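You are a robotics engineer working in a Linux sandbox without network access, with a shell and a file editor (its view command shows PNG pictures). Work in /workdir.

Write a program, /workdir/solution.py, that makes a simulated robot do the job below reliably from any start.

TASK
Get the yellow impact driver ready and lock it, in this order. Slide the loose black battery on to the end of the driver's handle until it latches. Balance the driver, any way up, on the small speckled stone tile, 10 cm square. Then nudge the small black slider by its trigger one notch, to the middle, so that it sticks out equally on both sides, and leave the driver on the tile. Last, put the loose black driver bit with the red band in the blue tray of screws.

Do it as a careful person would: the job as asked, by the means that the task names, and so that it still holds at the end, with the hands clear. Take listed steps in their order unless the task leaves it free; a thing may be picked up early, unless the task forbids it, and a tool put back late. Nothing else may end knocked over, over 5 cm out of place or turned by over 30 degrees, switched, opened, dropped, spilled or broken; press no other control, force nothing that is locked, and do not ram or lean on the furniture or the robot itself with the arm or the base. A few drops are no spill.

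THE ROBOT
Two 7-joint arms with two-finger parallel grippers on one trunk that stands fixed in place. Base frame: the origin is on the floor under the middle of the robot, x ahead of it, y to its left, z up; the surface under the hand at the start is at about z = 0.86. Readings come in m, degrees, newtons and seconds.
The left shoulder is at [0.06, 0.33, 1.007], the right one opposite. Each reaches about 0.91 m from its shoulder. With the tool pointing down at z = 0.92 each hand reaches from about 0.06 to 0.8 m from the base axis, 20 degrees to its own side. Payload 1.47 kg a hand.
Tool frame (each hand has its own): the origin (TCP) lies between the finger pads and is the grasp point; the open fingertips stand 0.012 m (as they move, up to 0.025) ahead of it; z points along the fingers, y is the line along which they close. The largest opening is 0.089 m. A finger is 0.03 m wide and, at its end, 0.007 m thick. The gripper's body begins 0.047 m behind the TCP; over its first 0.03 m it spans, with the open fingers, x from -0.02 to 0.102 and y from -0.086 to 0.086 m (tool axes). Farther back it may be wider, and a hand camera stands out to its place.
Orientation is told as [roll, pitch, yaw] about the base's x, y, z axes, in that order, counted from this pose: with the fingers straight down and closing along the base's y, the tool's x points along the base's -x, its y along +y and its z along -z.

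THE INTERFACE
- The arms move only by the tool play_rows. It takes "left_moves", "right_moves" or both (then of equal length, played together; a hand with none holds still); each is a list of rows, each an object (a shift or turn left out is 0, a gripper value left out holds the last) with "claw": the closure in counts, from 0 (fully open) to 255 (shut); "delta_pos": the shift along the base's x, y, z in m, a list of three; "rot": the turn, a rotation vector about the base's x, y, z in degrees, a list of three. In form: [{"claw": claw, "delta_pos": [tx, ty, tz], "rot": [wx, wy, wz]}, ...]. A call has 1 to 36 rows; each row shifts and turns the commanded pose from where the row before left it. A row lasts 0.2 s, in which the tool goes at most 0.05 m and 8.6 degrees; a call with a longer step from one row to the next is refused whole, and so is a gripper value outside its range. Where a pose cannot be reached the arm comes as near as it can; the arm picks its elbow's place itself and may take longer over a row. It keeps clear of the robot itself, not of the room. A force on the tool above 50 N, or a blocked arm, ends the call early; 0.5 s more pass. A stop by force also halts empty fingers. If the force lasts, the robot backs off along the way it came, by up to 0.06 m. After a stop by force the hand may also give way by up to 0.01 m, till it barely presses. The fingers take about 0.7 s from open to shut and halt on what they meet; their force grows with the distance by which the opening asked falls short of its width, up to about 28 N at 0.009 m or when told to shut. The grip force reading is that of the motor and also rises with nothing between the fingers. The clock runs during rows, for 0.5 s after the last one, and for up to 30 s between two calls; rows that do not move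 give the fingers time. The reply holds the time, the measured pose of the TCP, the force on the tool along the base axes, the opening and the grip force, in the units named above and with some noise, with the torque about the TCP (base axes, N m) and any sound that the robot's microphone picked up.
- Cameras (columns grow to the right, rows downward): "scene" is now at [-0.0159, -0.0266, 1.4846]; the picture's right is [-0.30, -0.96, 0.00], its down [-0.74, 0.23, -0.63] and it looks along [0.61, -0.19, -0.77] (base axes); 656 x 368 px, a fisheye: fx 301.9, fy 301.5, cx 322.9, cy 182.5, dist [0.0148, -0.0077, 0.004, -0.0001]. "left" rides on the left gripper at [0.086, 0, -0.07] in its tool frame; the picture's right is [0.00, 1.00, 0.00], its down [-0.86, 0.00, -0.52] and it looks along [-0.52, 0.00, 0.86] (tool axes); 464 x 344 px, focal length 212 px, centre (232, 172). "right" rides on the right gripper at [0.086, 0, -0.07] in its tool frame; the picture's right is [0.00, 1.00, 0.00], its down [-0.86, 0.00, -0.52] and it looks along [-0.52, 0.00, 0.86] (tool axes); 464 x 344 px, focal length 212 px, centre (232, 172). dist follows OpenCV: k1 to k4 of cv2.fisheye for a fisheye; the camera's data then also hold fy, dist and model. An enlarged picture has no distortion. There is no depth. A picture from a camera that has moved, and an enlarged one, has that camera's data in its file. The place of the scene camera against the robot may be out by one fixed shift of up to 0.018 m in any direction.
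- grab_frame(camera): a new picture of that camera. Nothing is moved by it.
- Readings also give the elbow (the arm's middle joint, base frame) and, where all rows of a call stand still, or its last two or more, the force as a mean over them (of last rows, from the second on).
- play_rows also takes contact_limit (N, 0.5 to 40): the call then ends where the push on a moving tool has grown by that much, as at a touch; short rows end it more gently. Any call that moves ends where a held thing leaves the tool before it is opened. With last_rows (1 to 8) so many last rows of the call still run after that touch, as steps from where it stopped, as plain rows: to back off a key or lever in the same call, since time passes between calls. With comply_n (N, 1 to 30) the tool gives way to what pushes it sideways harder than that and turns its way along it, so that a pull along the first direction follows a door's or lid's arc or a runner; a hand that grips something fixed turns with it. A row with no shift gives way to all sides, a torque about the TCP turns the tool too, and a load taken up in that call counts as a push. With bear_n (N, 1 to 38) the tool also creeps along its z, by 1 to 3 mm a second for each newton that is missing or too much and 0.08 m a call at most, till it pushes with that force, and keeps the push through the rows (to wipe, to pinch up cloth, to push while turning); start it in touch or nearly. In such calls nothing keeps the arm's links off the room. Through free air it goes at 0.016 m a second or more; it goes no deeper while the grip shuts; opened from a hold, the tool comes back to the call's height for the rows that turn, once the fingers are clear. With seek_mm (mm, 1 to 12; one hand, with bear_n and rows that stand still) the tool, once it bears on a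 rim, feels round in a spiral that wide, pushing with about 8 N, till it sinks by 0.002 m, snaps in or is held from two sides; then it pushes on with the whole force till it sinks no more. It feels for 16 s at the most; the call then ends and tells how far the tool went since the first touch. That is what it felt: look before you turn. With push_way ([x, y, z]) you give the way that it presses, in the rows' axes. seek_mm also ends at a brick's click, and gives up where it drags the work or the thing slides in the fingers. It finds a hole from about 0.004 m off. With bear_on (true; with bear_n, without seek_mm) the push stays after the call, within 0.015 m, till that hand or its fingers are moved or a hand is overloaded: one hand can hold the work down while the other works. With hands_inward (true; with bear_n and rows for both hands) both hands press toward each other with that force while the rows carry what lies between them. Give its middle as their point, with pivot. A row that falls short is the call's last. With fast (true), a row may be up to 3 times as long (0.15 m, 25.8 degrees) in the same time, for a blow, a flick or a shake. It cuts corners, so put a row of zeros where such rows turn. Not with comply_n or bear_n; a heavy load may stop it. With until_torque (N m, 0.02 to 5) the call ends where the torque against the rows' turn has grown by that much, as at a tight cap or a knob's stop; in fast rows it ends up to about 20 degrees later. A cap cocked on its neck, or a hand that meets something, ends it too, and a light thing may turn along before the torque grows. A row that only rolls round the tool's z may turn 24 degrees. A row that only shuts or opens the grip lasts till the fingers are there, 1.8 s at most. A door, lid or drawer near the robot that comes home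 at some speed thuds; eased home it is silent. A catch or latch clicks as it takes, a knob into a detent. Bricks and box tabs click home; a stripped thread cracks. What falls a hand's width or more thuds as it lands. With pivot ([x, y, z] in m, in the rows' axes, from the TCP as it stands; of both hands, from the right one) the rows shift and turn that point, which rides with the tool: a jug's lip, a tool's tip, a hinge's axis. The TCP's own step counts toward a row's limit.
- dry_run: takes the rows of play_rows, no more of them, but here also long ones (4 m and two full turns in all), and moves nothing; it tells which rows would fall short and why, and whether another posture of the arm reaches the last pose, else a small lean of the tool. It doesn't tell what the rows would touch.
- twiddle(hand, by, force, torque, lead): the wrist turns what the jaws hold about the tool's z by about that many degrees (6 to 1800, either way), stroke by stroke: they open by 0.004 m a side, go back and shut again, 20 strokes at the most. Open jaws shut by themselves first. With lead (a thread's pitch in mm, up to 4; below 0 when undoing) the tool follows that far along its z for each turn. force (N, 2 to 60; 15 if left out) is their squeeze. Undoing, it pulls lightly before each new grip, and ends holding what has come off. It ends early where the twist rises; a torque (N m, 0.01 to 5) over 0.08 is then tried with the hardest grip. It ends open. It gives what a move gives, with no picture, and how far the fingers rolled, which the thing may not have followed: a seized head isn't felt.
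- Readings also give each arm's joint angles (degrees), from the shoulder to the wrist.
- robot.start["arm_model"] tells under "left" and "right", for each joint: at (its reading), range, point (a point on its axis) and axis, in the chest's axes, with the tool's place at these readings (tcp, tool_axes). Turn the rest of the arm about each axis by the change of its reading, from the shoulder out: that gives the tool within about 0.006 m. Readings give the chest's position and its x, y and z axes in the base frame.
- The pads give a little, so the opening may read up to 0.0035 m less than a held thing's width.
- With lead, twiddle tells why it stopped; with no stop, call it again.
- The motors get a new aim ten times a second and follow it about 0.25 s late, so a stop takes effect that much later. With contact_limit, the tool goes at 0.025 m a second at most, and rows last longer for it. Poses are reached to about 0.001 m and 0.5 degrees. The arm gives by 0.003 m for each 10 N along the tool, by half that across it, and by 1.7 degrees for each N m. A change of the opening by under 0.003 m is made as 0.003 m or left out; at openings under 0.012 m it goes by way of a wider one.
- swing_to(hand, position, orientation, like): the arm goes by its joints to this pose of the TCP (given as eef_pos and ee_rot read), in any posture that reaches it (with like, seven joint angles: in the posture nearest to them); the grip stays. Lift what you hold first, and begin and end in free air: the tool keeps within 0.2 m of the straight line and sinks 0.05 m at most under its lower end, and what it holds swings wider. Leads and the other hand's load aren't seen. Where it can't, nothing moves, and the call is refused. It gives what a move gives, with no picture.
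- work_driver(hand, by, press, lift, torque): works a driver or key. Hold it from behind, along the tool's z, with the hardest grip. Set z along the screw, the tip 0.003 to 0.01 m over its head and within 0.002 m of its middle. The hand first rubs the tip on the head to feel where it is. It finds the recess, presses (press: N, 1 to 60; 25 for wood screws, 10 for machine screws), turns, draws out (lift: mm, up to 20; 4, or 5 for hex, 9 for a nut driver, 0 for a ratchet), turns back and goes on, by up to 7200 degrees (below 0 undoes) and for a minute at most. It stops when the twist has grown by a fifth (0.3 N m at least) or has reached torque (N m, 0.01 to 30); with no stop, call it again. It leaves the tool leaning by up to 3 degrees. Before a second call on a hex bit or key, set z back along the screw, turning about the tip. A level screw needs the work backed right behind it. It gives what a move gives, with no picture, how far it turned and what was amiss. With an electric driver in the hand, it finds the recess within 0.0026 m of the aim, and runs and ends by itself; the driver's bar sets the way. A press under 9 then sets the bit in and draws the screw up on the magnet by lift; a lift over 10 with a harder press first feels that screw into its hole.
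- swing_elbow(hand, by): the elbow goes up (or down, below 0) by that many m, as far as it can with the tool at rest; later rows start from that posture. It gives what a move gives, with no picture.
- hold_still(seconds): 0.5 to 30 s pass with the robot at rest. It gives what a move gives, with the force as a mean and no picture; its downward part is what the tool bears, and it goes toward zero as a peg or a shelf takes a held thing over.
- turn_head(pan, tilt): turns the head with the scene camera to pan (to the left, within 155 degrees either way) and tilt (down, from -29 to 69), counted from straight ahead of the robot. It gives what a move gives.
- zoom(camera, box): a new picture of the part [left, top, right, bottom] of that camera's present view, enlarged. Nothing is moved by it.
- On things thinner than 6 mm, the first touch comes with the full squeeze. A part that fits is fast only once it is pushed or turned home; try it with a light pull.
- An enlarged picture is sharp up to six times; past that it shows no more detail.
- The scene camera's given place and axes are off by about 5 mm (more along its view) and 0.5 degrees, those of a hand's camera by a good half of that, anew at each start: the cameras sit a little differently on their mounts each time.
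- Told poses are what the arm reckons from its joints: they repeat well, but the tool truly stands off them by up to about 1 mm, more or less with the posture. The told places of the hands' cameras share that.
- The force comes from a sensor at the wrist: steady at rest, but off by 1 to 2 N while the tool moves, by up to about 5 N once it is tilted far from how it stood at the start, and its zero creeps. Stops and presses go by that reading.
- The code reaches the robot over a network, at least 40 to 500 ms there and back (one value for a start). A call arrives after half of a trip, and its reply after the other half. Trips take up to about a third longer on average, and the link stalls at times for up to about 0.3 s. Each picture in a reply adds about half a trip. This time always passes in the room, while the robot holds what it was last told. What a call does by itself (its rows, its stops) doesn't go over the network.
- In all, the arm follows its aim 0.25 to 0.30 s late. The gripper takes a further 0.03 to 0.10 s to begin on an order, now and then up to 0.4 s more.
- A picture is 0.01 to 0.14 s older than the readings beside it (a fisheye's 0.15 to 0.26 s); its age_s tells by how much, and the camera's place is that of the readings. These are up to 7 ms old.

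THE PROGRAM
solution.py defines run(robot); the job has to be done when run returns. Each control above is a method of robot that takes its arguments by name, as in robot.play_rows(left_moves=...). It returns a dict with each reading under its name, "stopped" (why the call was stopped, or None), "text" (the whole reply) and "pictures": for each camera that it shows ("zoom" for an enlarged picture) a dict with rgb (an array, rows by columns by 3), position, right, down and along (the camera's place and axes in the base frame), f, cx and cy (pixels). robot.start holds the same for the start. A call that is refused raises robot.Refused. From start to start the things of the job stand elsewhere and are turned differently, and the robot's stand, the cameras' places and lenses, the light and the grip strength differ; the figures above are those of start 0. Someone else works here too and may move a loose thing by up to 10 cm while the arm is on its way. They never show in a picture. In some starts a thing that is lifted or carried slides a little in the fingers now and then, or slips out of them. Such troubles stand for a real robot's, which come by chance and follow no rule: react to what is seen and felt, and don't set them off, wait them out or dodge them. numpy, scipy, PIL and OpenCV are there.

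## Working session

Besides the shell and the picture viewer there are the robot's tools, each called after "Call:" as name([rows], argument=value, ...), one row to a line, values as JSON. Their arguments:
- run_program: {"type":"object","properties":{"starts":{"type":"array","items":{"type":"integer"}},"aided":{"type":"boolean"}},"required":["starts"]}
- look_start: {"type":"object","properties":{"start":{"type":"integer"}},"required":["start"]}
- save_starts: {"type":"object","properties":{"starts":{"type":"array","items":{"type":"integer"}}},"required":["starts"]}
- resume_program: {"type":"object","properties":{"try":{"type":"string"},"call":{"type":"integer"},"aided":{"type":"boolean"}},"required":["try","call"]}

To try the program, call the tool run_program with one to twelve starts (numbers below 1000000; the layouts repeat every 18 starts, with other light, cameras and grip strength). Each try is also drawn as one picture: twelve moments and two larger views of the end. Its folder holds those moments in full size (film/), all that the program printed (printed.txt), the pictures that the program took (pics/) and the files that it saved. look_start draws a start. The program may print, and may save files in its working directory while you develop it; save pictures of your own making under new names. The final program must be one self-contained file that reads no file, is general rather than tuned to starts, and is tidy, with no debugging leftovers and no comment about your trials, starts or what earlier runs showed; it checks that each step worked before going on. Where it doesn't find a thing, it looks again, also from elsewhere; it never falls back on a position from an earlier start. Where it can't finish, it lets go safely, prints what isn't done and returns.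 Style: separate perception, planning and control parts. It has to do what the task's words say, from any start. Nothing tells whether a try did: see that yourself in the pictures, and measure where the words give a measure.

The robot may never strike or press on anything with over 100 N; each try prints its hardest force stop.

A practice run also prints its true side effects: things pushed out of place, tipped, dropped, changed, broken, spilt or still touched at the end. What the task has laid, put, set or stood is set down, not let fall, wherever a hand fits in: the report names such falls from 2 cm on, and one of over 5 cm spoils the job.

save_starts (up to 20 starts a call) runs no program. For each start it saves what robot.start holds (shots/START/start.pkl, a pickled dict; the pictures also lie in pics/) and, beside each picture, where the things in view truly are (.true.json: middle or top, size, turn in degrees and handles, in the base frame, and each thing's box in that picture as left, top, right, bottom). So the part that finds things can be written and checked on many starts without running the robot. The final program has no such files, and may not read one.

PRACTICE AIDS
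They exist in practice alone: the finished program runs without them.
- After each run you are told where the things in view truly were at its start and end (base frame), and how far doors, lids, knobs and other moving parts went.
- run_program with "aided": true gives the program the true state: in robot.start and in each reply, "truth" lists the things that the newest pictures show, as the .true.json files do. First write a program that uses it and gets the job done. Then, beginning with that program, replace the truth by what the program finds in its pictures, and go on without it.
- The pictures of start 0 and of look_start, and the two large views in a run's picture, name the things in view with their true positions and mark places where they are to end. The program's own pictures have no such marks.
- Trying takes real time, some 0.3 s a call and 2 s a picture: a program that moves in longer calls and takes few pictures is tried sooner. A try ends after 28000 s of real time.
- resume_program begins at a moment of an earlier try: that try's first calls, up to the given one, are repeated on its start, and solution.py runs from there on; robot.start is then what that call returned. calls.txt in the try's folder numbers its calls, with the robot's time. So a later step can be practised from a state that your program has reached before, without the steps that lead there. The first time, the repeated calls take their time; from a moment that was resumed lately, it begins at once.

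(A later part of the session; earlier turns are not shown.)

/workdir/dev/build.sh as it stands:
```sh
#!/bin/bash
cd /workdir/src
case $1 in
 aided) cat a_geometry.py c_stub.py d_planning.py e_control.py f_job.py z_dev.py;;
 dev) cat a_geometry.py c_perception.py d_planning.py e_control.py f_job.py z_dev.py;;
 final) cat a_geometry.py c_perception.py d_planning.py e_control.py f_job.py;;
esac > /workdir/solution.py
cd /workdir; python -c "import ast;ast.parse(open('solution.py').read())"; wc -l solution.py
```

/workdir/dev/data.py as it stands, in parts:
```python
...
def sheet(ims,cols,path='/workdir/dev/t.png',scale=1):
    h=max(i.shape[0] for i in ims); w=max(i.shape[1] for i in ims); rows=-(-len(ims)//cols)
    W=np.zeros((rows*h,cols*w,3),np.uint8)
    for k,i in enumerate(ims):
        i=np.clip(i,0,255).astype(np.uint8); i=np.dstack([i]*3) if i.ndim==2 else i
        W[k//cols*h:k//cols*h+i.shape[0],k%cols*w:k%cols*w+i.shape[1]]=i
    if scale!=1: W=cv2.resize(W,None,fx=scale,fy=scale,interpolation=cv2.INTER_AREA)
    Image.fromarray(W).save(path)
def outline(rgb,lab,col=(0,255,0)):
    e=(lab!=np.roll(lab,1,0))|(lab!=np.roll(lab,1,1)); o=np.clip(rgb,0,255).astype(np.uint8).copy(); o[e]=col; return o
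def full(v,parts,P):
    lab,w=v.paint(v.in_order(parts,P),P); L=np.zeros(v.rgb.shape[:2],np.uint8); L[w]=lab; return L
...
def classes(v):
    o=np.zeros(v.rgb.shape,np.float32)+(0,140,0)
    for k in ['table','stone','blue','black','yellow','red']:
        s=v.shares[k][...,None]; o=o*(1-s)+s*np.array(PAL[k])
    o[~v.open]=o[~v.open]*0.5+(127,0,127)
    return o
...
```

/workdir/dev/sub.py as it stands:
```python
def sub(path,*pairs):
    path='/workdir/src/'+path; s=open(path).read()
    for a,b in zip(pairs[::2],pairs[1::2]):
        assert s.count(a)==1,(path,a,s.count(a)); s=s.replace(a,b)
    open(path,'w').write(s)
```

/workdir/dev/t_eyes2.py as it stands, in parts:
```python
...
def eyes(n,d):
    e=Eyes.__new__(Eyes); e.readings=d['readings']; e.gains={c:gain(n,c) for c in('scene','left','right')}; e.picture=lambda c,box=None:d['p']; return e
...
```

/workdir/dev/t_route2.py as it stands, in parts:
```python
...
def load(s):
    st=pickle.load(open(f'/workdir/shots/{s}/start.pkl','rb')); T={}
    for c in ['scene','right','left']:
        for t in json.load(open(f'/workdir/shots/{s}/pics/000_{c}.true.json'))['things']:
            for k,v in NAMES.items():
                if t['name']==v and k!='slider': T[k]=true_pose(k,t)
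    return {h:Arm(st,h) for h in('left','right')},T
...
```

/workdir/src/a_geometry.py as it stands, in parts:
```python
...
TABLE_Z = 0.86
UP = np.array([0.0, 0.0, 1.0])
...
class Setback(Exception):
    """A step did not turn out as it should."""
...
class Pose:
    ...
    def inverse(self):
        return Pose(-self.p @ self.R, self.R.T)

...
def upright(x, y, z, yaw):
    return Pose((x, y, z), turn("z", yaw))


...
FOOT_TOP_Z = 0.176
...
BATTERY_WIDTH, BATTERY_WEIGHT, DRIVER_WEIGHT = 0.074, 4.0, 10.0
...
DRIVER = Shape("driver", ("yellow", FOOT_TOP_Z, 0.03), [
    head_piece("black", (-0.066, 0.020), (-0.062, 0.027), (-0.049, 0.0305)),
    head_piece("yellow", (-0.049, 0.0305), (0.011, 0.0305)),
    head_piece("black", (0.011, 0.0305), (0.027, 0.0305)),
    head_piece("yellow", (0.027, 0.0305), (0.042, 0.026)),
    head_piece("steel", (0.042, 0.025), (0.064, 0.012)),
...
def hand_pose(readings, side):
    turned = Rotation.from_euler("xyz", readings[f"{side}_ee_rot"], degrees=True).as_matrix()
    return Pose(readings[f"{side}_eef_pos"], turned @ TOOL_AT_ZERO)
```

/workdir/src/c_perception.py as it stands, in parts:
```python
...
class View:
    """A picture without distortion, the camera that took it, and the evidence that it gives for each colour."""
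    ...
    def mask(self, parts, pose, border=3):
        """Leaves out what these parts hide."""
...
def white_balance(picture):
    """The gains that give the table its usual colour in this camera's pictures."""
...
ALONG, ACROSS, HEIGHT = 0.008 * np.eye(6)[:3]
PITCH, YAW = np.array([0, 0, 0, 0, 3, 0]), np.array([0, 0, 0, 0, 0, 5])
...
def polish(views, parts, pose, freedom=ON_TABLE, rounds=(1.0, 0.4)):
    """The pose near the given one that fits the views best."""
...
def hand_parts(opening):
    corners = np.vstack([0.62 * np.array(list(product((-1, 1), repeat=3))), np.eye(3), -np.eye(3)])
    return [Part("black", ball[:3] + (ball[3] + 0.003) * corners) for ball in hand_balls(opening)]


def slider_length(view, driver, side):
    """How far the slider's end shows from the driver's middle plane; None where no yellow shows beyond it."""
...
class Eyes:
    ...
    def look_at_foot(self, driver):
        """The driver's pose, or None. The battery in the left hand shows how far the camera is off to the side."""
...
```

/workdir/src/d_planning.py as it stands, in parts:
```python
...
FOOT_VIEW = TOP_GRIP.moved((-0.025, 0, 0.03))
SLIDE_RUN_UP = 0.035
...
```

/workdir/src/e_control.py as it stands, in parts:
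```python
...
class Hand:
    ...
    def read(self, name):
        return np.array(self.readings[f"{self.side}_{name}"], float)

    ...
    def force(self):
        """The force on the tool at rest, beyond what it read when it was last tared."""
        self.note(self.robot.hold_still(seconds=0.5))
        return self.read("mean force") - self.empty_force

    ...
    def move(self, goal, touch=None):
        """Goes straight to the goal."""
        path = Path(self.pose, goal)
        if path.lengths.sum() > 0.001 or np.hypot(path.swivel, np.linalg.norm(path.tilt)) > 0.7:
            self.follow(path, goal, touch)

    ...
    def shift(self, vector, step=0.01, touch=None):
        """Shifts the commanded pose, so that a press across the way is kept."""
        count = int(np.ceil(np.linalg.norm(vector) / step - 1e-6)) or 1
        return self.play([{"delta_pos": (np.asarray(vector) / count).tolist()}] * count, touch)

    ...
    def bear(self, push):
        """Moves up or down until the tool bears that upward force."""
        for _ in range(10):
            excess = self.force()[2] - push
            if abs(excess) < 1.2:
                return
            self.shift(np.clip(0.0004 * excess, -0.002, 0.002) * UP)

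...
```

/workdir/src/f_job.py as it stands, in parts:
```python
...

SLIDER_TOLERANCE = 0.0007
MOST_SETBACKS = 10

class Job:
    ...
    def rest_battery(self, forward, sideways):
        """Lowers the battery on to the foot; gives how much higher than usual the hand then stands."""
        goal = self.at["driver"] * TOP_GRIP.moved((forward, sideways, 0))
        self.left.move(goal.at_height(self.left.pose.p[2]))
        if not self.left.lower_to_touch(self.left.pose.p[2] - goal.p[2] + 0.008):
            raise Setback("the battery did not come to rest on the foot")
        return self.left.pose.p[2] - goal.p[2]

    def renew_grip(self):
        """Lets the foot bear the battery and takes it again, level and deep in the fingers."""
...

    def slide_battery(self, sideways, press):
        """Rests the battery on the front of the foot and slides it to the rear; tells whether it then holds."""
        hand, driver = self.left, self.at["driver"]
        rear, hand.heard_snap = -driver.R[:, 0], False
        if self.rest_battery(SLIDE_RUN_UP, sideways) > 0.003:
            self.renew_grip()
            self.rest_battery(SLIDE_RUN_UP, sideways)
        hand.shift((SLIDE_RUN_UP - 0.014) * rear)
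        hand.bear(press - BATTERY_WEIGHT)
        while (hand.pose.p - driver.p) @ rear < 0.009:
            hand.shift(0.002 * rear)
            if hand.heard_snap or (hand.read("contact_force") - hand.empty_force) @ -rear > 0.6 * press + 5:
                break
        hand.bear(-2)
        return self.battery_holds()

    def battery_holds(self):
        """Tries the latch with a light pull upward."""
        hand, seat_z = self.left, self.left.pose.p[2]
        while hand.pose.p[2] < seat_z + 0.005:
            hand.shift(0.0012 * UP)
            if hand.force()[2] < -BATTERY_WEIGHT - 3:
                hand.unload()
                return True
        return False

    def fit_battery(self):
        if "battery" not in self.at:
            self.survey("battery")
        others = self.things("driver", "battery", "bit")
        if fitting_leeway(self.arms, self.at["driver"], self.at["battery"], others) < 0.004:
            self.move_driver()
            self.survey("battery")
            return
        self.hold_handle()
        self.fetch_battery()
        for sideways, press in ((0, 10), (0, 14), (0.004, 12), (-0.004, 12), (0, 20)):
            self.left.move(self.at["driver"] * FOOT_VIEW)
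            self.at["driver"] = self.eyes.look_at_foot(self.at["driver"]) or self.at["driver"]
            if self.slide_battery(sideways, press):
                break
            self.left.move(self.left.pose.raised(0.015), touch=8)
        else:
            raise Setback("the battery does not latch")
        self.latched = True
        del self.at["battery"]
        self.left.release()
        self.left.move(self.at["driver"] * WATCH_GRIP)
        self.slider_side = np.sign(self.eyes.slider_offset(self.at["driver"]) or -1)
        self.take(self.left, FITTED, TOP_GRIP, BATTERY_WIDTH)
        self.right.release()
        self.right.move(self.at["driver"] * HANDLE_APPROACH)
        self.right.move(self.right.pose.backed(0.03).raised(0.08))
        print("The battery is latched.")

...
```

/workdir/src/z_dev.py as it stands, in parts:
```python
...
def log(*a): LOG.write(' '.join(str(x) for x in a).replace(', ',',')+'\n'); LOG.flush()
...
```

Call:
run_program(starts=[4,16,13], aided=true)

```text
start 4: the program ran to its end; ended at 186 s after 152 calls; force stops 0; side effects: top driver is still touched; top driver pack is still touched; picture: runs/021_start4/film.png
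truly, at the start (base frame, m): yellow impact driver middle [0.39, -0.1, 0.948], turned 180.0 degrees; black countertop sample middle [0.348, 0.163, 0.87], turned -106.0 degrees; yellow impact driver direction slider middle [0.419, -0.096, 0.918], slid to 0.004 (shut -0.004, open 0.004); driver bit middle [0.316, 0.066, 0.864], turned -165.0 degrees; screw tray middle [0.53, 0.043, 0.877], turned 95.0 degrees; yellow impact driver trigger middle [0.398, -0.1, 0.938], slid to -0.0 (shut 0.0, open 0.008); yellow impact driver battery middle [0.315, -0.03, 0.883], turned -180.0 degrees; caulking gun trigger middle [0.375, -0.304, 0.878], turned to -0.0 degrees (shut 0.0, open 20.0); caulking gun middle [0.363, -0.362, 0.881], turned 10.0 degrees; cabinet screw middle [0.522, -0.005, 0.868], turned 89.0 degrees; cabinet screw middle [0.542, -0.003, 0.868], turned 91.0 degrees; cabinet screw middle [0.563, -0.003, 0.868], turned 97.0 degrees; cabinet screw middle [0.583, -0.001, 0.868], turned 96.0 degrees
truly, at the end (base frame, m): yellow impact driver middle [0.39, -0.099, 0.948], turned 178.0 degrees; black countertop sample middle [0.348, 0.163, 0.87], turned -106.0 degrees; yellow impact driver direction slider middle [0.419, -0.097, 0.918], slid to 0.004 (shut -0.004, open 0.004); driver bit middle [0.316, 0.066, 0.864], turned -165.0 degrees; screw tray middle [0.53, 0.043, 0.877], turned 95.0 degrees; yellow impact driver battery middle [0.42, -0.099, 1.059], turned 177.0 degrees; yellow impact driver trigger middle [0.397, -0.1, 0.938], slid to -0.0 (shut 0.0, open 0.008); yellow impact driver battery release catch middle [0.36, -0.096, 1.049], slid to -0.0 (shut 0.0, open 0.003); yellow impact driver battery gauge button middle [0.362, -0.078, 1.068], slid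 to -0.0 (shut 0.0, open 0.003); cabinet screw middle [0.522, -0.005, 0.868], turned 89.0 degrees; cabinet screw middle [0.542, -0.003, 0.868], turned 91.0 degrees; cabinet screw middle [0.563, -0.003, 0.868], turned 97.0 degrees; cabinet screw middle [0.583, -0.001, 0.868], turned 96.0 degrees; cabinet screw middle [0.538, 0.064, 0.868], turned 97.0 degrees; caulking gun trigger middle [0.375, -0.304, 0.878], turned to -0.0 degrees (shut 0.0, open 20.0); cabinet screw middle [0.556, 0.066, 0.868], turned 100.0 degrees
truly, parts that move: yellow impact driver direction slider slides from -4 (shut) to 4 (open) mm: 4 at the start, 4 to 4 on the way, 4 at the end; yellow impact driver trigger slides from 0 (shut) to 8 (open) mm: -0 at the start, -0 to -0 on the way, -0 at the end; caulking gun trigger turns from 0 (shut) to 20 (open) degrees: -0 at the start, -0 to -0 on the way, -0 at the end; yellow impact driver battery gauge button slides from 0 (shut) to 3 (open) mm: -0 at the start, -0 to -0 on the way, -0 at the end; yellow impact driver battery release catch slides from 0 (shut) to 3 (open) mm: -0 at the start, -0 to -0 on the way, -0 at the end
at [ 5.6 -2.3 -0. ] (1, 1) [[-0.2, 3.8], [-0.3, 8.0], [0.1, 11.8], [0.7, 15.2], [1.3, 20.6]] False
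at [ 2.5 -0.9 -0. ] (1, 1) [[0.1, 3.5], [-0.2, 7.8], [0.1, 11.4], [0.9, 15.1], [0.3, 20.8]] False
at [-0.5 -1.  -0. ] (1, 1) [[-0.5, 4.3]] True
gave up

start 16: the program ran to its end; ended at 195 s after 165 calls; force stops 0; side effects: top driver is still touched; top driver pack is still touched; picture: runs/021_start16/film.png
truly, at the start (base frame, m): yellow impact driver middle [0.39, -0.15, 0.948], turned 180.0 degrees; black countertop sample middle [0.396, 0.127, 0.87], turned -95.0 degrees; yellow impact driver direction slider middle [0.419, -0.146, 0.918], slid to 0.004 (shut -0.004, open 0.004); driver bit middle [0.314, 0.08, 0.864], turned 96.0 degrees; screw tray middle [0.581, -0.019, 0.877], turned -91.0 degrees; yellow impact driver trigger middle [0.398, -0.15, 0.938], slid to -0.0 (shut 0.0, open 0.008); yellow impact driver battery middle [0.315, -0.08, 0.883], turned 180.0 degrees; caulking gun trigger middle [0.375, -0.354, 0.878], turned to -0.0 degrees (shut 0.0, open 20.0); caulking gun middle [0.363, -0.413, 0.881], turned 10.0 degrees; cabinet screw middle [0.553, 0.03, 0.868], turned -89.0 degrees; cabinet screw middle [0.573, 0.028, 0.868], turned -95.0 degrees; cabinet screw middle [0.594, 0.028, 0.868], turned -97.0 degrees; cabinet screw middle [0.553, -0.04, 0.868], turned -87.0 degrees; microfiber cloth middle [0.551, 0.28, 0.866], its own corners [[0.601, 0.381, 0.863], [0.598, 0.38, 0.869], [0.595, 0.181, 0.869], [0.599, 0.181, 0.863]], 52% lying open; cabinet screw middle [0.571, -0.039, 0.868], turned -89.0 degrees; tack cloth middle [0.318, 0.346, 0.863], its own corners [[0.39, 0.436, 0.864], [0.234, 0.419, 0.863], [0.248, 0.262, 0.863], [0.404, 0.279, 0.864]], 100% lying open
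truly, at the end (base frame, m): yellow impact driver middle [0.389, -0.15, 0.948], turned 179.0 degrees; black countertop sample middle [0.396, 0.127, 0.87], turned -95.0 degrees; yellow impact driver direction slider middle [0.418, -0.147, 0.918], slid to 0.004 (shut -0.004, open 0.004); driver bit middle [0.314, 0.08, 0.864], turned 96.0 degrees; screw tray middle [0.581, -0.019, 0.877], turned -91.0 degrees; yellow impact driver battery middle [0.419, -0.149, 1.059], turned 180.0 degrees; yellow impact driver trigger middle [0.396, -0.15, 0.938], slid to -0.0 (shut 0.0, open 0.008); yellow impact driver battery release catch middle [0.36, -0.149, 1.049], slid to -0.0 (shut 0.0, open 0.003); yellow impact driver battery gauge button middle [0.36, -0.131, 1.068], slid to -0.0 (shut 0.0, open 0.003); cabinet screw middle [0.553, -0.04, 0.868], turned -87.0 degrees; cabinet screw middle [0.571, -0.039, 0.868], turned -89.0 degrees; cabinet screw middle [0.553, 0.03, 0.868], turned -89.0 degrees; caulking gun trigger middle [0.375, -0.354, 0.878], turned to -0.0 degrees (shut 0.0, open 20.0); cabinet screw middle [0.573, 0.028, 0.868], turned -95.0 degrees; cabinet screw middle [0.594, 0.028, 0.868], turned -97.0 degrees; shipping label middle [0.688, -0.03, 0.88], turned -90.0 degrees
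truly, parts that move: yellow impact driver direction slider slides from -4 (shut) to 4 (open) mm: 4 at the start, 4 to 4 on the way, 4 at the end; yellow impact driver trigger slides from 0 (shut) to 8 (open) mm: -0 at the start, -0 to -0 on the way, -0 at the end; caulking gun trigger turns from 0 (shut) to 20 (open) degrees: -0 at the start, -0 to -0 on the way, -0 at the end; yellow impact driver battery gauge button slides from 0 (shut) to 3 (open) mm: -0 at the start, -0 to -0 on the way, -0 at the end; yellow impact driver battery release catch slides from 0 (shut) to 3 (open) mm: -0 at the start, -0 to -0 on the way, -0 at the end
at [ 6.5 -2.  -0. ] (0, 0) [[0.4, 3.7], [0.6, 7.6], [1.2, 11.4], [1.9, 14.9], [0.7, 20.5]] False
at [ 2.5 -2.5 -0. ] (1, 0) [[-0.5, 3.1], [-1.2, 7.2], [0.0, 11.6], [0.3, 15.4], [1.1, 18.7]] False
at [-0.5 -2.5 -0. ] (1, 0) [[-0.5, 5.4], [-0.6, 7.3]] True
gave up

start 13: the program ran to its end; ended at 184 s after 161 calls; force stops 0; side effects: top driver is still touched; top driver pack is still touched; picture: runs/021_start13/film.png
truly, at the start (base frame, m): yellow impact driver middle [0.39, -0.1, 0.948], turned 180.0 degrees; black countertop sample middle [0.291, 0.086, 0.87], turned 90.0 degrees; yellow impact driver direction slider middle [0.419, -0.096, 0.918], slid to 0.004 (shut -0.004, open 0.004); driver bit middle [0.407, 0.202, 0.864], turned 126.0 degrees; screw tray middle [0.57, 0.05, 0.877], turned -90.0 degrees; yellow impact driver trigger middle [0.398, -0.1, 0.938], slid to -0.0 (shut 0.0, open 0.008); caulking gun trigger middle [0.375, -0.304, 0.878], turned to -0.0 degrees (shut 0.0, open 20.0); yellow impact driver battery middle [0.315, -0.03, 0.883], turned 180.0 degrees; caulking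 gun middle [0.363, -0.363, 0.881], turned 10.0 degrees
truly, at the end (base frame, m): yellow impact driver middle [0.389, -0.101, 0.948], turned -179.0 degrees; black countertop sample middle [0.291, 0.086, 0.87], turned 90.0 degrees; yellow impact driver direction slider middle [0.418, -0.097, 0.918], slid to 0.004 (shut -0.004, open 0.004); driver bit middle [0.407, 0.202, 0.864], turned 126.0 degrees; screw tray middle [0.57, 0.05, 0.877], turned -90.0 degrees; yellow impact driver battery middle [0.419, -0.101, 1.059], turned 180.0 degrees; yellow impact driver trigger middle [0.397, -0.101, 0.938], slid to -0.0 (shut 0.0, open 0.008); yellow impact driver battery release catch middle [0.36, -0.101, 1.049], slid to -0.0 (shut 0.0, open 0.003); yellow impact driver battery gauge button middle [0.36, -0.083, 1.068], slid to -0.0 (shut 0.0, open 0.003); cabinet screw middle [0.542, 0.029, 0.868], turned -85.0 degrees; cabinet screw middle [0.56, 0.029, 0.868], turned -88.0 degrees; caulking gun trigger middle [0.375, -0.304, 0.878], turned to -0.0 degrees (shut 0.0, open 20.0); cabinet screw middle [0.541, 0.099, 0.868], turned -88.0 degrees; cabinet screw middle [0.562, 0.097, 0.868], turned -94.0 degrees; cabinet screw middle [0.582, 0.097, 0.868], turned -96.0 degrees; shipping label middle [0.688, 0.02, 0.88], turned -90.0 degrees
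truly, parts that move: yellow impact driver direction slider slides from -4 (shut) to 4 (open) mm: 4 at the start, 4 to 4 on the way, 4 at the end; yellow impact driver trigger slides from 0 (shut) to 8 (open) mm: -0 at the start, -0 to -0 on the way, -0 at the end; caulking gun trigger turns from 0 (shut) to 20 (open) degrees: -0 at the start, -0 to -0 on the way, -0 at the end; yellow impact driver battery gauge button slides from 0 (shut) to 3 (open) mm: -0 at the start, -0 to -0 on the way, -0 at the end; yellow impact driver battery release catch slides from 0 (shut) to 3 (open) mm: -0 at the start, -0 to -0 on the way, -0 at the end
at [ 5.5  1.  -0. ] (0, 0) [[-0.0, 3.4], [-0.4, 7.5], [0.1, 11.2], [0.1, 15.8], [1.3, 20.3]] False
at [ 3.5  0.  -0. ] (0, 1) [[0.2, 3.9], [0.2, 7.5], [0.3, 11.5], [0.7, 15.1], [1.5, 19.9]] False
at [-0.5  0.  -0. ] (0, 1) [[0.3, 3.2], [-0.3, 7.4], [-1.0, 11.4]] True
gave up
```

```bash
cd /workdir; python - <<'E'
exec(open('/workdir/dev/sub.py').read())
s=open('/workdir/src/f_job.py').read()
a=s.index('    def slide_battery'); b=s.index('    def battery_holds')
s=s[:a]+'''    def sight_foot(self):
        """Finds the driver's foot from above, after setting the driver straight if it leans in the right hand."""
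        self.left.move(self.at["driver"] * FOOT_VIEW, touch=8)
        for _ in range(3):
            seen = self.eyes.look_at_foot(self.at["driver"])
            if seen is None:
                raise Setback("the driver's foot cannot be seen")
            self.at["driver"] = upright(*seen((0, 0, FOOT_TOP_Z))[:2], TABLE_Z, seen.yaw)
            if abs(seen.R[2, 1]) < np.sin(np.radians(2)):
                return
            self.at["driver"] = upright(*seen.p[:2], TABLE_Z, seen.yaw)
            self.right.move(self.at["driver"] * seen.inverse() * self.right.pose, touch=10)

    def slide_battery(self, sideways, press):
        """Rests the battery on the front of the foot, slides it to the rear and presses it home as it gets there."""
        hand, rear = self.left, -self.at["driver"].R[:, 0]
        if self.rest_battery(SLIDE_RUN_UP, sideways) > 0.003:
            self.renew_grip()
            self.rest_battery(SLIDE_RUN_UP, sideways)
        hand.heard_snap = False
        hand.shift((SLIDE_RUN_UP - SEAT_DOUBT) * rear)
        for _ in np.arange(-SEAT_DOUBT, SEAT_DOUBT + 0.001, SLIDE_STEP):
            hand.bear(press - BATTERY_WEIGHT)
            hand.bear(-2)
            if hand.heard_snap:
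                break
            hand.shift(SLIDE_STEP * rear)
            if hand.force() @ -rear > 6:
                break

'''+s[b:]
open('/workdir/src/f_job.py','w').write(s)
sub('f_job.py','''        for sideways, press in ((0, 10), (0, 14), (0.004, 12), (-0.004, 12), (0, 20)):
            self.left.move(self.at["driver"] * FOOT_VIEW)
            self.at["driver"] = self.eyes.look_at_foot(self.at["driver"]) or self.at["driver"]
            if self.slide_battery(sideways, press):
                break
''','''        for sideways, press in ((0, 17), (0, 25), (0.003, 22), (-0.003, 22)):
            self.sight_foot()
            try:
                self.slide_battery(sideways, press)
            except Setback:
                if not self.left.holds:
                    raise
            if self.battery_holds():
                break
''','SLIDER_TOLERANCE = 0.0007\n','SEAT_DOUBT, SLIDE_STEP = 0.006, 0.002\nSLIDER_TOLERANCE = 0.0007\n')
sub('e_control.py','np.clip(0.0004 * excess, -0.002, 0.002) * UP)','np.clip(0.00038 * excess, -0.004, 0.004) * UP, step=0.002)')
E
bash dev/build.sh dev; cat > dev/tl.sh <<'E'
#!/bin/bash
# brief log
grep -E "^(==|!!|  see|run )|heard|limit|blocked|left the" /workdir/runs/$1/log.txt | cut -c1-${2:-150}
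E
chmod +x dev/tl.sh
```

```text
1459 solution.py
```

Call:
run_program(starts=[18,19,21,24])

```text
start 18: the program ran to its end; ended at 335 s after 235 calls; force stops 0; side effects: none; picture: runs/022_start18/film.png
truly, at the start (base frame, m): yellow impact driver middle [0.44, -0.15, 0.948], turned 180.0 degrees; black countertop sample middle [0.356, 0.093, 0.87], turned 111.0 degrees; yellow impact driver direction slider middle [0.469, -0.146, 0.918], slid to 0.004 (shut -0.004, open 0.004); driver bit middle [0.388, 0.194, 0.864], turned 13.0 degrees; screw tray middle [0.62, 0.0, 0.877], turned -90.0 degrees; yellow impact driver trigger middle [0.448, -0.15, 0.938], slid to -0.0 (shut 0.0, open 0.008); yellow impact driver battery middle [0.365, -0.08, 0.883], turned -180.0 degrees; yellow impact driver battery release catch middle [0.306, -0.08, 0.873], slid to -0.0 (shut 0.0, open 0.003); caulking gun trigger middle [0.425, -0.354, 0.878], turned to -0.0 degrees (shut 0.0, open 20.0); cabinet screw middle [0.591, 0.049, 0.868], turned -88.0 degrees; caulking gun middle [0.413, -0.412, 0.881], turned 10.0 degrees; cabinet screw middle [0.612, 0.047, 0.868], turned -94.0 degrees; cabinet screw middle [0.592, -0.021, 0.868], turned -85.0 degrees; cabinet screw middle [0.632, 0.047, 0.868], turned -96.0 degrees; cabinet screw middle [0.61, -0.02, 0.868], turned -88.0 degrees; tack cloth middle [0.368, 0.347, 0.863], its own corners [[0.44, 0.436, 0.864], [0.283, 0.419, 0.863], [0.298, 0.262, 0.863], [0.454, 0.279, 0.864]], 100% lying open
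truly, at the end (base frame, m): yellow impact driver middle [0.38, 0.083, 0.968], turned -29.0 degrees; black countertop sample middle [0.356, 0.093, 0.87], turned 111.0 degrees; yellow impact driver direction slider middle [0.355, 0.096, 0.938], slid to 0.0006 (shut -0.004, open 0.004); driver bit middle [0.653, 0.028, 0.867], turned 90.0 degrees; screw tray middle [0.62, 0.0, 0.877], turned -90.0 degrees; yellow impact driver battery middle [0.354, 0.097, 1.079], turned -30.0 degrees; yellow impact driver trigger middle [0.374, 0.086, 0.958], slid to -0.0 (shut 0.0, open 0.008); caulking gun trigger middle [0.425, -0.354, 0.878], turned to -0.0 degrees (shut 0.0, open 20.0); tack cloth middle [0.368, 0.347, 0.863], its own corners [[0.44, 0.436, 0.864], [0.283, 0.419, 0.863], [0.298, 0.262, 0.863], [0.454, 0.279, 0.864]], 100% lying open; caulking gun middle [0.413, -0.412, 0.881], turned 10.0 degrees
truly, parts that move: yellow impact driver direction slider slides from -4 (shut) to 4 (open) mm: 4 at the start, 0.6 to 4 on the way, 0.6 at the end; yellow impact driver trigger slides from 0 (shut) to 8 (open) mm: -0 at the start, -0 to -0 on the way, -0 at the end; yellow impact driver battery release catch slides from 0 (shut) to 3 (open) mm: -0 at the start, -0 to -0 on the way, -0 at the end; caulking gun trigger turns from 0 (shut) to 20 (open) degrees: -0 at the start, -0 to -0 on the way, -0 at the end; yellow impact driver battery gauge button slides from 0 (shut) to 3 (open) mm: -0 at the start, -0 to -0 on the way, -0 at the end
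   slide_battery (0, 17) None
The battery is latched.
The driver stands on the tile.
The slider is 0.4 mm from the middle.
The bit lies in the tray.

start 19: the program ran to its end; ended at 293 s after 234 calls; force stops 0; side effects: none; picture: runs/022_start19/film.png
truly, at the start (base frame, m): yellow impact driver middle [0.39, -0.1, 0.948], turned 180.0 degrees; black countertop sample middle [0.377, 0.169, 0.87], turned -3.0 degrees; yellow impact driver direction slider middle [0.419, -0.096, 0.918], slid to 0.004 (shut -0.004, open 0.004); driver bit middle [0.242, 0.109, 0.864], turned -124.0 degrees; screw tray middle [0.564, 0.068, 0.877], turned -84.0 degrees; yellow impact driver trigger middle [0.398, -0.1, 0.938], slid to -0.0 (shut 0.0, open 0.008); yellow impact driver battery middle [0.315, -0.03, 0.883], turned 180.0 degrees; caulking gun trigger middle [0.375, -0.304, 0.878], turned to -0.0 degrees (shut 0.0, open 20.0); cabinet screw middle [0.53, 0.113, 0.868], turned -81.0 degrees; cabinet screw middle [0.55, 0.114, 0.868], turned -88.0 degrees; cabinet screw middle [0.539, 0.044, 0.868], turned -79.0 degrees; cabinet screw middle [0.571, 0.116, 0.868], turned -90.0 degrees; cabinet screw middle [0.556, 0.046, 0.868], turned -82.0 degrees; caulking gun middle [0.363, -0.363, 0.881], turned 10.0 degrees; microfiber cloth middle [0.551, 0.33, 0.866], its own corners [[0.601, 0.431, 0.863], [0.598, 0.43, 0.869], [0.595, 0.231, 0.869], [0.599, 0.231, 0.863]], 52% lying open; tack cloth middle [0.318, 0.396, 0.863], its own corners [[0.39, 0.486, 0.864], [0.234, 0.469, 0.863], [0.248, 0.312, 0.863], [0.404, 0.329, 0.864]], 100% lying open
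truly, at the end (base frame, m): yellow impact driver middle [0.405, 0.151, 0.968], turned -30.0 degrees; black countertop sample middle [0.377, 0.169, 0.87], turned -3.0 degrees; yellow impact driver direction slider middle [0.379, 0.165, 0.938], slid to 0.0007 (shut -0.004, open 0.004); driver bit middle [0.594, 0.042, 0.867], turned 97.0 degrees; screw tray middle [0.564, 0.068, 0.877], turned -84.0 degrees; yellow impact driver battery middle [0.379, 0.166, 1.079], turned -30.0 degrees; yellow impact driver trigger middle [0.398, 0.155, 0.958], slid to -0.0 (shut 0.0, open 0.008); caulking gun trigger middle [0.375, -0.304, 0.878], turned to -0.0 degrees (shut 0.0, open 20.0); caulking gun middle [0.363, -0.363, 0.881], turned 10.0 degrees; tack cloth middle [0.318, 0.396, 0.863], its own corners [[0.39, 0.486, 0.864], [0.234, 0.469, 0.863], [0.248, 0.312, 0.863], [0.404, 0.329, 0.864]], 100% lying open; cabinet screw middle [0.53, 0.113, 0.868], turned -81.0 degrees; cabinet screw middle [0.55, 0.114, 0.868], turned -88.0 degrees; microfiber cloth middle [0.551, 0.33, 0.866], its own corners [[0.601, 0.431, 0.863], [0.598, 0.43, 0.869], [0.595, 0.231, 0.869], [0.599, 0.231, 0.863]], 52% lying open; cabinet screw middle [0.571, 0.116, 0.868], turned -90.0 degrees; cabinet screw middle [0.539, 0.044, 0.868], turned -79.0 degrees
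truly, parts that move: yellow impact driver direction slider slides from -4 (shut) to 4 (open) mm: 4 at the start, 0.7 to 4 on the way, 0.7 at the end; yellow impact driver trigger slides from 0 (shut) to 8 (open) mm: -0 at the start, -0 to -0 on the way, -0 at the end; caulking gun trigger turns from 0 (shut) to 20 (open) degrees: -0 at the start, -0 to -0 on the way, -0 at the end; yellow impact driver battery gauge button slides from 0 (shut) to 3 (open) mm: -0 at the start, -0 to -0 on the way, -0 at the end; yellow impact driver battery release catch slides from 0 (shut) to 3 (open) mm: -0 at the start, -0 to -0 on the way, -0 at the end
   slide_battery (0, 17) None
The battery is latched.
The driver stands on the tile.
The slider is 0.0 mm from the middle.
The bit lies in the tray.

start 21: the program ran to its end; ended at 502 s after 392 calls; force stops 0; side effects: none; picture: runs/022_start21/film.png
truly, at the start (base frame, m): yellow impact driver middle [0.39, -0.15, 0.948], turned 180.0 degrees; black countertop sample middle [0.31, 0.079, 0.87], turned 4.0 degrees; yellow impact driver direction slider middle [0.419, -0.146, 0.918], slid to 0.004 (shut -0.004, open 0.004); driver bit middle [0.514, 0.146, 0.864], turned 19.0 degrees; screw tray middle [0.57, 0.0, 0.877], turned -90.0 degrees; yellow impact driver trigger middle [0.398, -0.15, 0.938], slid to -0.0 (shut 0.0, open 0.008); yellow impact driver battery middle [0.315, -0.08, 0.883], turned 180.0 degrees; caulking gun trigger middle [0.375, -0.354, 0.878], turned to -0.0 degrees (shut 0.0, open 20.0); yellow impact driver battery release catch middle [0.256, -0.08, 0.873], slid to -0.0 (shut 0.0, open 0.003); caulking gun middle [0.363, -0.413, 0.881], turned 10.0 degrees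; cabinet screw middle [0.541, 0.049, 0.868], turned -88.0 degrees; cabinet screw middle [0.562, 0.047, 0.868], turned -94.0 degrees; cabinet screw middle [0.542, -0.021, 0.868], turned -85.0 degrees; cabinet screw middle [0.582, 0.047, 0.868], turned -96.0 degrees; cabinet screw middle [0.56, -0.021, 0.868], turned -88.0 degrees; microfiber cloth middle [0.551, 0.28, 0.866], its own corners [[0.601, 0.381, 0.863], [0.598, 0.38, 0.869], [0.595, 0.181, 0.869], [0.599, 0.181, 0.863]], 52% lying open
truly, at the end (base frame, m): yellow impact driver middle [0.336, 0.062, 0.968], turned -30.0 degrees; black countertop sample middle [0.31, 0.079, 0.87], turned 4.0 degrees; yellow impact driver direction slider middle [0.311, 0.076, 0.938], slid to 0.0004 (shut -0.004, open 0.004); driver bit middle [0.614, 0.008, 0.867], turned 89.0 degrees; screw tray middle [0.572, 0.0, 0.877], turned -90.0 degrees; yellow impact driver battery middle [0.31, 0.077, 1.079], turned -30.0 degrees; yellow impact driver trigger middle [0.33, 0.066, 0.958], slid to -0.0 (shut 0.0, open 0.008); caulking gun trigger middle [0.375, -0.354, 0.878], turned to -0.0 degrees (shut 0.0, open 20.0); tack cloth middle [0.318, 0.346, 0.863], its own corners [[0.39, 0.436, 0.864], [0.234, 0.419, 0.863], [0.248, 0.262, 0.863], [0.404, 0.279, 0.864]], 100% lying open; caulking gun middle [0.363, -0.413, 0.881], turned 10.0 degrees; microfiber cloth middle [0.551, 0.28, 0.866], its own corners [[0.601, 0.381, 0.863], [0.598, 0.38, 0.869], [0.595, 0.181, 0.869], [0.599, 0.181, 0.863]], 52% lying open; cabinet screw middle [0.542, 0.049, 0.868], turned -88.0 degrees
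truly, parts that move: yellow impact driver direction slider slides from -4 (shut) to 4 (open) mm: 4 at the start, 0.4 to 4 on the way, 0.4 at the end; yellow impact driver trigger slides from 0 (shut) to 8 (open) mm: -0 at the start, -0 to -0 on the way, -0 at the end; caulking gun trigger turns from 0 (shut) to 20 (open) degrees: -0 at the start, -0 to -0 on the way, -0 at the end; yellow impact driver battery release catch slides from 0 (shut) to 3 (open) mm: -0 at the start, -0 to -0 on the way, -0 at the end; yellow impact driver battery gauge button slides from 0 (shut) to 3 (open) mm: -0 at the start, -0 to -0 on the way, -0 at the end
   slide_battery (0, 17) None
The battery is latched.
The driver stands on the tile.
The slider is 0.6 mm from the middle.
Setback: the bit cannot be found.
Setback: no hand can get at the bit.
Setback: the bit cannot be found.
Setback: the bit cannot be found.
Setback: no hand can get at the bit.
Setback: no hand can get at the bit.
gave up

start 24: the program ran to its end; ended at 304 s after 223 calls; force stops 0; side effects: none; picture: runs/022_start24/film.png
truly, at the start (base frame, m): yellow impact driver middle [0.39, -0.1, 0.948], turned 180.0 degrees; black countertop sample middle [0.422, 0.228, 0.87], turned 104.0 degrees; yellow impact driver direction slider middle [0.419, -0.096, 0.918], slid to 0.004 (shut -0.004, open 0.004); driver bit middle [0.39, 0.074, 0.864], turned 115.0 degrees; screw tray middle [0.57, 0.05, 0.877], turned -90.0 degrees; yellow impact driver trigger middle [0.398, -0.1, 0.938], slid to -0.0 (shut 0.0, open 0.008); yellow impact driver battery gauge button middle [0.256, -0.012, 0.892], slid to -0.0 (shut 0.0, open 0.003); yellow impact driver battery middle [0.315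, -0.03, 0.883], turned -180.0 degrees; caulking gun trigger middle [0.375, -0.304, 0.878], turned to -0.0 degrees (shut 0.0, open 20.0); cabinet screw middle [0.541, 0.099, 0.868], turned -88.0 degrees; cabinet screw middle [0.562, 0.097, 0.868], turned -94.0 degrees; tack cloth middle [0.318, 0.397, 0.863], its own corners [[0.39, 0.486, 0.864], [0.233, 0.469, 0.863], [0.248, 0.312, 0.863], [0.404, 0.329, 0.864]], 100% lying open; cabinet screw middle [0.542, 0.029, 0.868], turned -85.0 degrees; cabinet screw middle [0.582, 0.097, 0.868], turned -96.0 degrees; caulking gun middle [0.363, -0.362, 0.881], turned 10.0 degrees; cabinet screw middle [0.56, 0.03, 0.868], turned -88.0 degrees
truly, at the end (base frame, m): yellow impact driver middle [0.451, 0.217, 0.968], turned -30.0 degrees; black countertop sample middle [0.422, 0.228, 0.87], turned 104.0 degrees; yellow impact driver direction slider middle [0.426, 0.231, 0.938], slid to 0.0006 (shut -0.004, open 0.004); driver bit middle [0.592, 0.021, 0.867], turned -91.0 degrees; screw tray middle [0.57, 0.05, 0.877], turned -90.0 degrees; yellow impact driver battery middle [0.425, 0.232, 1.079], turned -30.0 degrees; yellow impact driver trigger middle [0.445, 0.221, 0.958], slid to -0.0 (shut 0.0, open 0.008); caulking gun trigger middle [0.375, -0.304, 0.878], turned to -0.0 degrees (shut 0.0, open 20.0); caulking gun middle [0.363, -0.362, 0.881], turned 10.0 degrees; tack cloth middle [0.318, 0.397, 0.863], its own corners [[0.39, 0.486, 0.864], [0.233, 0.469, 0.863], [0.248, 0.312, 0.863], [0.404, 0.329, 0.864]], 100% lying open; cabinet screw middle [0.541, 0.099, 0.868], turned -88.0 degrees; microfiber cloth middle [0.551, 0.33, 0.866], its own corners [[0.601, 0.431, 0.863], [0.598, 0.43, 0.869], [0.595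, 0.231, 0.869], [0.599, 0.231, 0.863]], 52% lying open; cabinet screw middle [0.562, 0.097, 0.868], turned -94.0 degrees; cabinet screw middle [0.582, 0.097, 0.868], turned -96.0 degrees
truly, parts that move: yellow impact driver direction slider slides from -4 (shut) to 4 (open) mm: 4 at the start, 0.6 to 4 on the way, 0.6 at the end; yellow impact driver trigger slides from 0 (shut) to 8 (open) mm: -0 at the start, -0 to -0 on the way, -0 at the end; yellow impact driver battery gauge button slides from 0 (shut) to 3 (open) mm: -0 at the start, -0 to -0 on the way, -0 at the end; caulking gun trigger turns from 0 (shut) to 20 (open) degrees: -0 at the start, -0 to -0 on the way, -0 at the end; yellow impact driver battery release catch slides from 0 (shut) to 3 (open) mm: -0 at the start, -0 to -0 on the way, -0 at the end
   slide_battery (0, 17) None
The battery is latched.
The driver stands on the tile.
The slider is 0.6 mm from the middle.
The bit lies in the tray.
```

```bash
cd /workdir; awk '/== stow_bit/{c++} c>=1' runs/022_start21/log.txt | grep -E "^(==|!!|  see)|heard|TOUCH|limit" | head -32 | cut -c1-140; for s in 18 19 21 24; do echo "## $s"; grep slider_offset runs/022_start$s/log.txt | awk '{printf "%s ", $(NF)}'; echo; grep -c . runs/022_start$s/log.txt; grep heard runs/022_start$s/log.txt | cut -c1-120; grep look_at_foot runs/022_start$s/log.txt; done
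```

```text
== stow_bit
== approach left bit
  see#28 look left bit   -> [0.5192,0.1485,0.86]/-161.4 [0.85]
  see#29 look left bit   -> [0.5187,0.1479,0.86]/-161.3 [0.83]
 246.8 l p p[0.5183,0.1477,0.8851] F[-0.1,0.5,0.1] M[-0.08,-0.02,-0.01] w0.0245  stopped in row 9 (left hand): TOUCH; the comm
== set_down left
 261.9 l p p[0.6119,0.0136,0.8899] F[0.4,0.6,0.3] M[-0.11,0.02,0.0] w0.0065  stopped in row 15 (left hand): TOUCH; the com
== survey bit
  see#32 find driver -> [0.3146,0.0788,0.88]/-30.9 [0.6]
  see#32 find tile -> [0.3147,0.0802,0.86]/2.6 [0.48]
  see#32 find tray -> [0.5769,0.0015,0.86]/89.5 [0.62]
  see#33 find bit -> None [-1.01]
  see#37 find driver -> [0.3144,0.079,0.88]/-31.2 [0.63]
  see#37 find tile -> [0.3146,0.0823,0.86]/3.5 [0.6]
  see#40 find tray -> [0.5771,0.0053,0.86]/90.5 [0.59]
  see#40 find bit -> None [-0.72]
  see#43 find driver -> [0.3142,0.0756,0.88]/-30.1 [0.67]
  see#43 find tile -> [0.3144,0.0782,0.86]/1.5 [0.68]
  see#43 find tray -> [0.5763,-0.0024,0.86]/89.2 [0.58]
  see#44 find bit -> None [-1.0]
!! the bit cannot be found
== let_go
== survey
  see#47 find driver -> [0.3148,0.0784,0.88]/-30.5 [0.61]
  see#47 find tile -> [0.3149,0.0807,0.86]/2.3 [0.47]
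  see#47 find tray -> [0.5766,0.0,0.86]/87.2 [0.6]
  see#47 find bit -> [0.6027,0.0124,0.86]/90.1 [-0.31]
== stow_bit
!! no hand can get at the bit
== let_go
== survey
  see#50 find driver -> [0.3146,0.0784,0.88]/-30.7 [0.61]
## 18
-0.0039 -0.0027 -0.0030 -0.0030 -0.0029 -0.0029 -0.0025 -0.0013 -0.0005 -0.0005 -0.0004 0.0002 -0.0004 
175
 120.3 l f p[0.4663,-0.15,1.0659] F[0.49,-0.29,4.13] M[0.11,0.04,0.03] w0.0740 ['heard: snap'] 
  see#8 look_at_foot -> [0.467,-0.1514,0.86]/178.2 tilt[-0.0,0.4] [0.92]
## 19
-0.0038 -0.0031 -0.0031 -0.0031 -0.0030 -0.0030 -0.0026 -0.0022 -0.0011 -0.0009 -0.0001 -0.0000 
176
 106.8 l f p[0.4218,-0.099,1.066] F[0.84,-0.85,3.98] M[-0.39,-0.33,0.02] w0.0740 ['heard: snap'] 
  see#8 look_at_foot -> [0.4231,-0.098,0.86]/178.5 [0.88]
## 21
-0.0038 -0.0030 -0.0027 -0.0022 -0.0018 -0.0005 -0.0005 -0.0005 0.0002 -0.0006 
289
 108.3 l f p[0.4251,-0.149,1.0648] F[-0.57,0.16,2.06] M[-0.29,-0.03,-0.01] w0.0742 ['heard: snap'] 
  see#8 look_at_foot -> [0.4266,-0.1483,0.86]/179.1 [0.8]
## 24
-0.0039 -0.0026 -0.0024 -0.0024 -0.0024 -0.0025 -0.0021 -0.0009 -0.0005 -0.0005 -0.0001 -0.0006 
169
  95.4 l f p[0.4156,-0.1002,1.066] F[-0.47,1.11,11.83] M[0.42,0.15,0.05] w0.0741 ['heard: snap'] 
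  see#10 look_at_foot -> [0.4183,-0.0984,0.86]/178.2 tilt[0.0,-0.4] [0.92]
```

View /workdir/runs/022_start21/film.png

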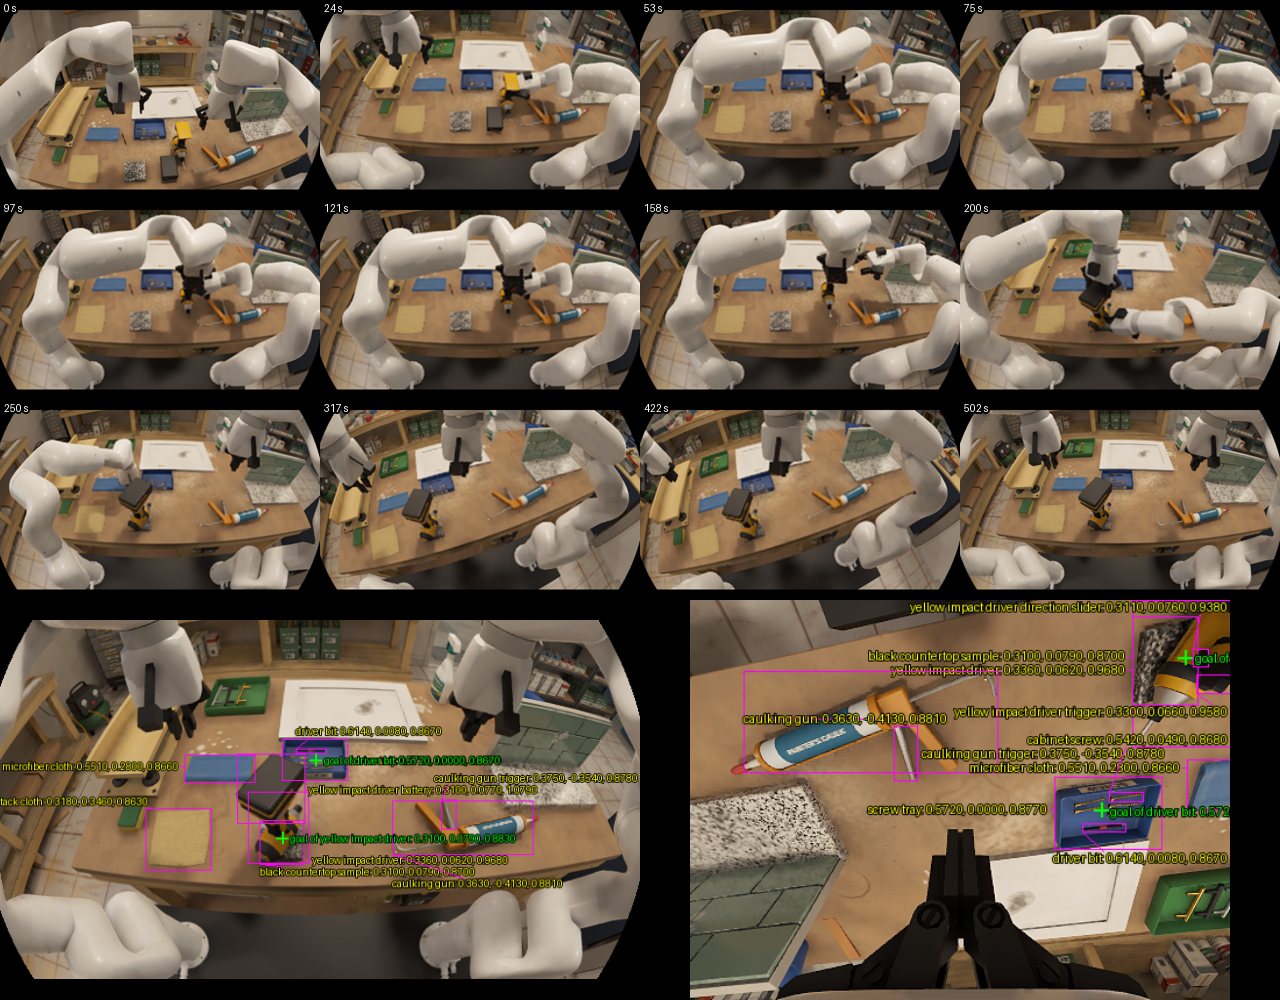

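```bash
cd /workdir; cat >> dev/data.py <<'E'
def pics(run,pat='*'):
    for f in sorted(glob.glob(f'/workdir/runs/{run}/p*_{pat}.pkl')): yield f.split('runs/')[1][:-4],pickle.load(open(f,'rb'))
def pview(d,hands=('left','right')):
    v=View(d['p'],d['gain'] if d['gain'] is not None else white_balance(d['p']))
    for s in hands: v.mask(hand_parts(d['readings'][s+'_width']),hand_pose(d['readings'],s),1)
    return v
E
ls runs/022_start21 | grep pkl | sed 's/.pkl//' | tr '\n' ' ' | cut -c1-900; grep "look left driver" runs/022_start{19,24}/log.txt
cat > dev/v1.py <<'E'
exec(open('/workdir/dev/data.py').read())
ims=[]
for n,d in pics('022_start21'):
    if n.split('/')[1][:4] in('p033','p038'): v=pview(d); ims+=[cv2.resize(x,(464,344)) for x in (v.rgb,classes(v))]
for r in ('022_start19','022_start24'):
    G=None
    for l in open(f'/workdir/runs/{r}/log.txt'):
        if 'look left driver' in l: x=l.split('-> ')[1].split()[0].split('/'); G=upright(*eval(x[0]),float(x[1]))
    ds=list(pics(r,'slider_offset_left'))
    for n,d in (ds[1],ds[-1]):
        v=pview(d); P=polish([v],DRIVER.parts,G,(ALONG,ACROSS,HEIGHT,YAW),rounds=(0.5,0.2)); print(n,(G.inverse()(P.p)*1000).round(1),round(P.yaw-G.yaw,1),[slider_length(v,P,s) for s in(-1,1)])
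        ims.append(outline(v.rgb,full(v,DRIVER.parts,P)))
sheet(ims,4,scale=0.95)
E
python dev/v1.py
```

```text
p001_look_around_scene p002_look_around_left p003_look_around_right p004_look_right p005_look_right p006_look_left p007_look_left p008_look_at_foot_left p009_slider_offset_left p010_look_in_hand_left p011_look_left p012_look_left p013_look_in_hand_left p014_look_left p015_slider_offset_left p016_slider_offset_left p017_slider_offset_left p018_slider_offset_left p019_slider_offset_left p020_slider_offset_left p021_slider_offset_left p022_slider_offset_left p023_slider_offset_left p024_look_around_scene p025_look_around_left p026_look_around_right p027_find_left p028_look_left p029_look_left p030_look_around_scene p031_look_around_left p032_look_around_right p033_find_scene p034_look_around_scene p035_look_around_left p036_look_around_right p037_find_scene p038_find_scene p039_find_scene p040_find_scene p041_look_around_scene p042_look_around_left p043_look_around_right p044_find_scene p04
runs/022_start19/log.txt:  see#14 look left driver -> [0.3767,0.164,0.88]/-29.6 [0.57]
runs/022_start24/log.txt:  see#15 look left driver -> [0.4234,0.2306,0.88]/-29.1 [0.55]
022_start19/p015_slider_offset_left [-1.7 -0.8 -2.7] -0.0 [None, np.float64(0.021950000000000098)]
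022_start19/p025_slider_offset_left [-2.2 -0.2 -3.1] -0.1 [None, np.float64(0.025000000000000185)]
022_start24/p016_slider_offset_left [ 0.8 -0.7 -1.1] -0.9 [np.float64(0.029550000000000316), np.float64(0.022550000000000115)]
022_start24/p026_slider_offset_left [ 0.1  0.  -1.8] -0.7 [None, np.float64(0.025250000000000192)]
```

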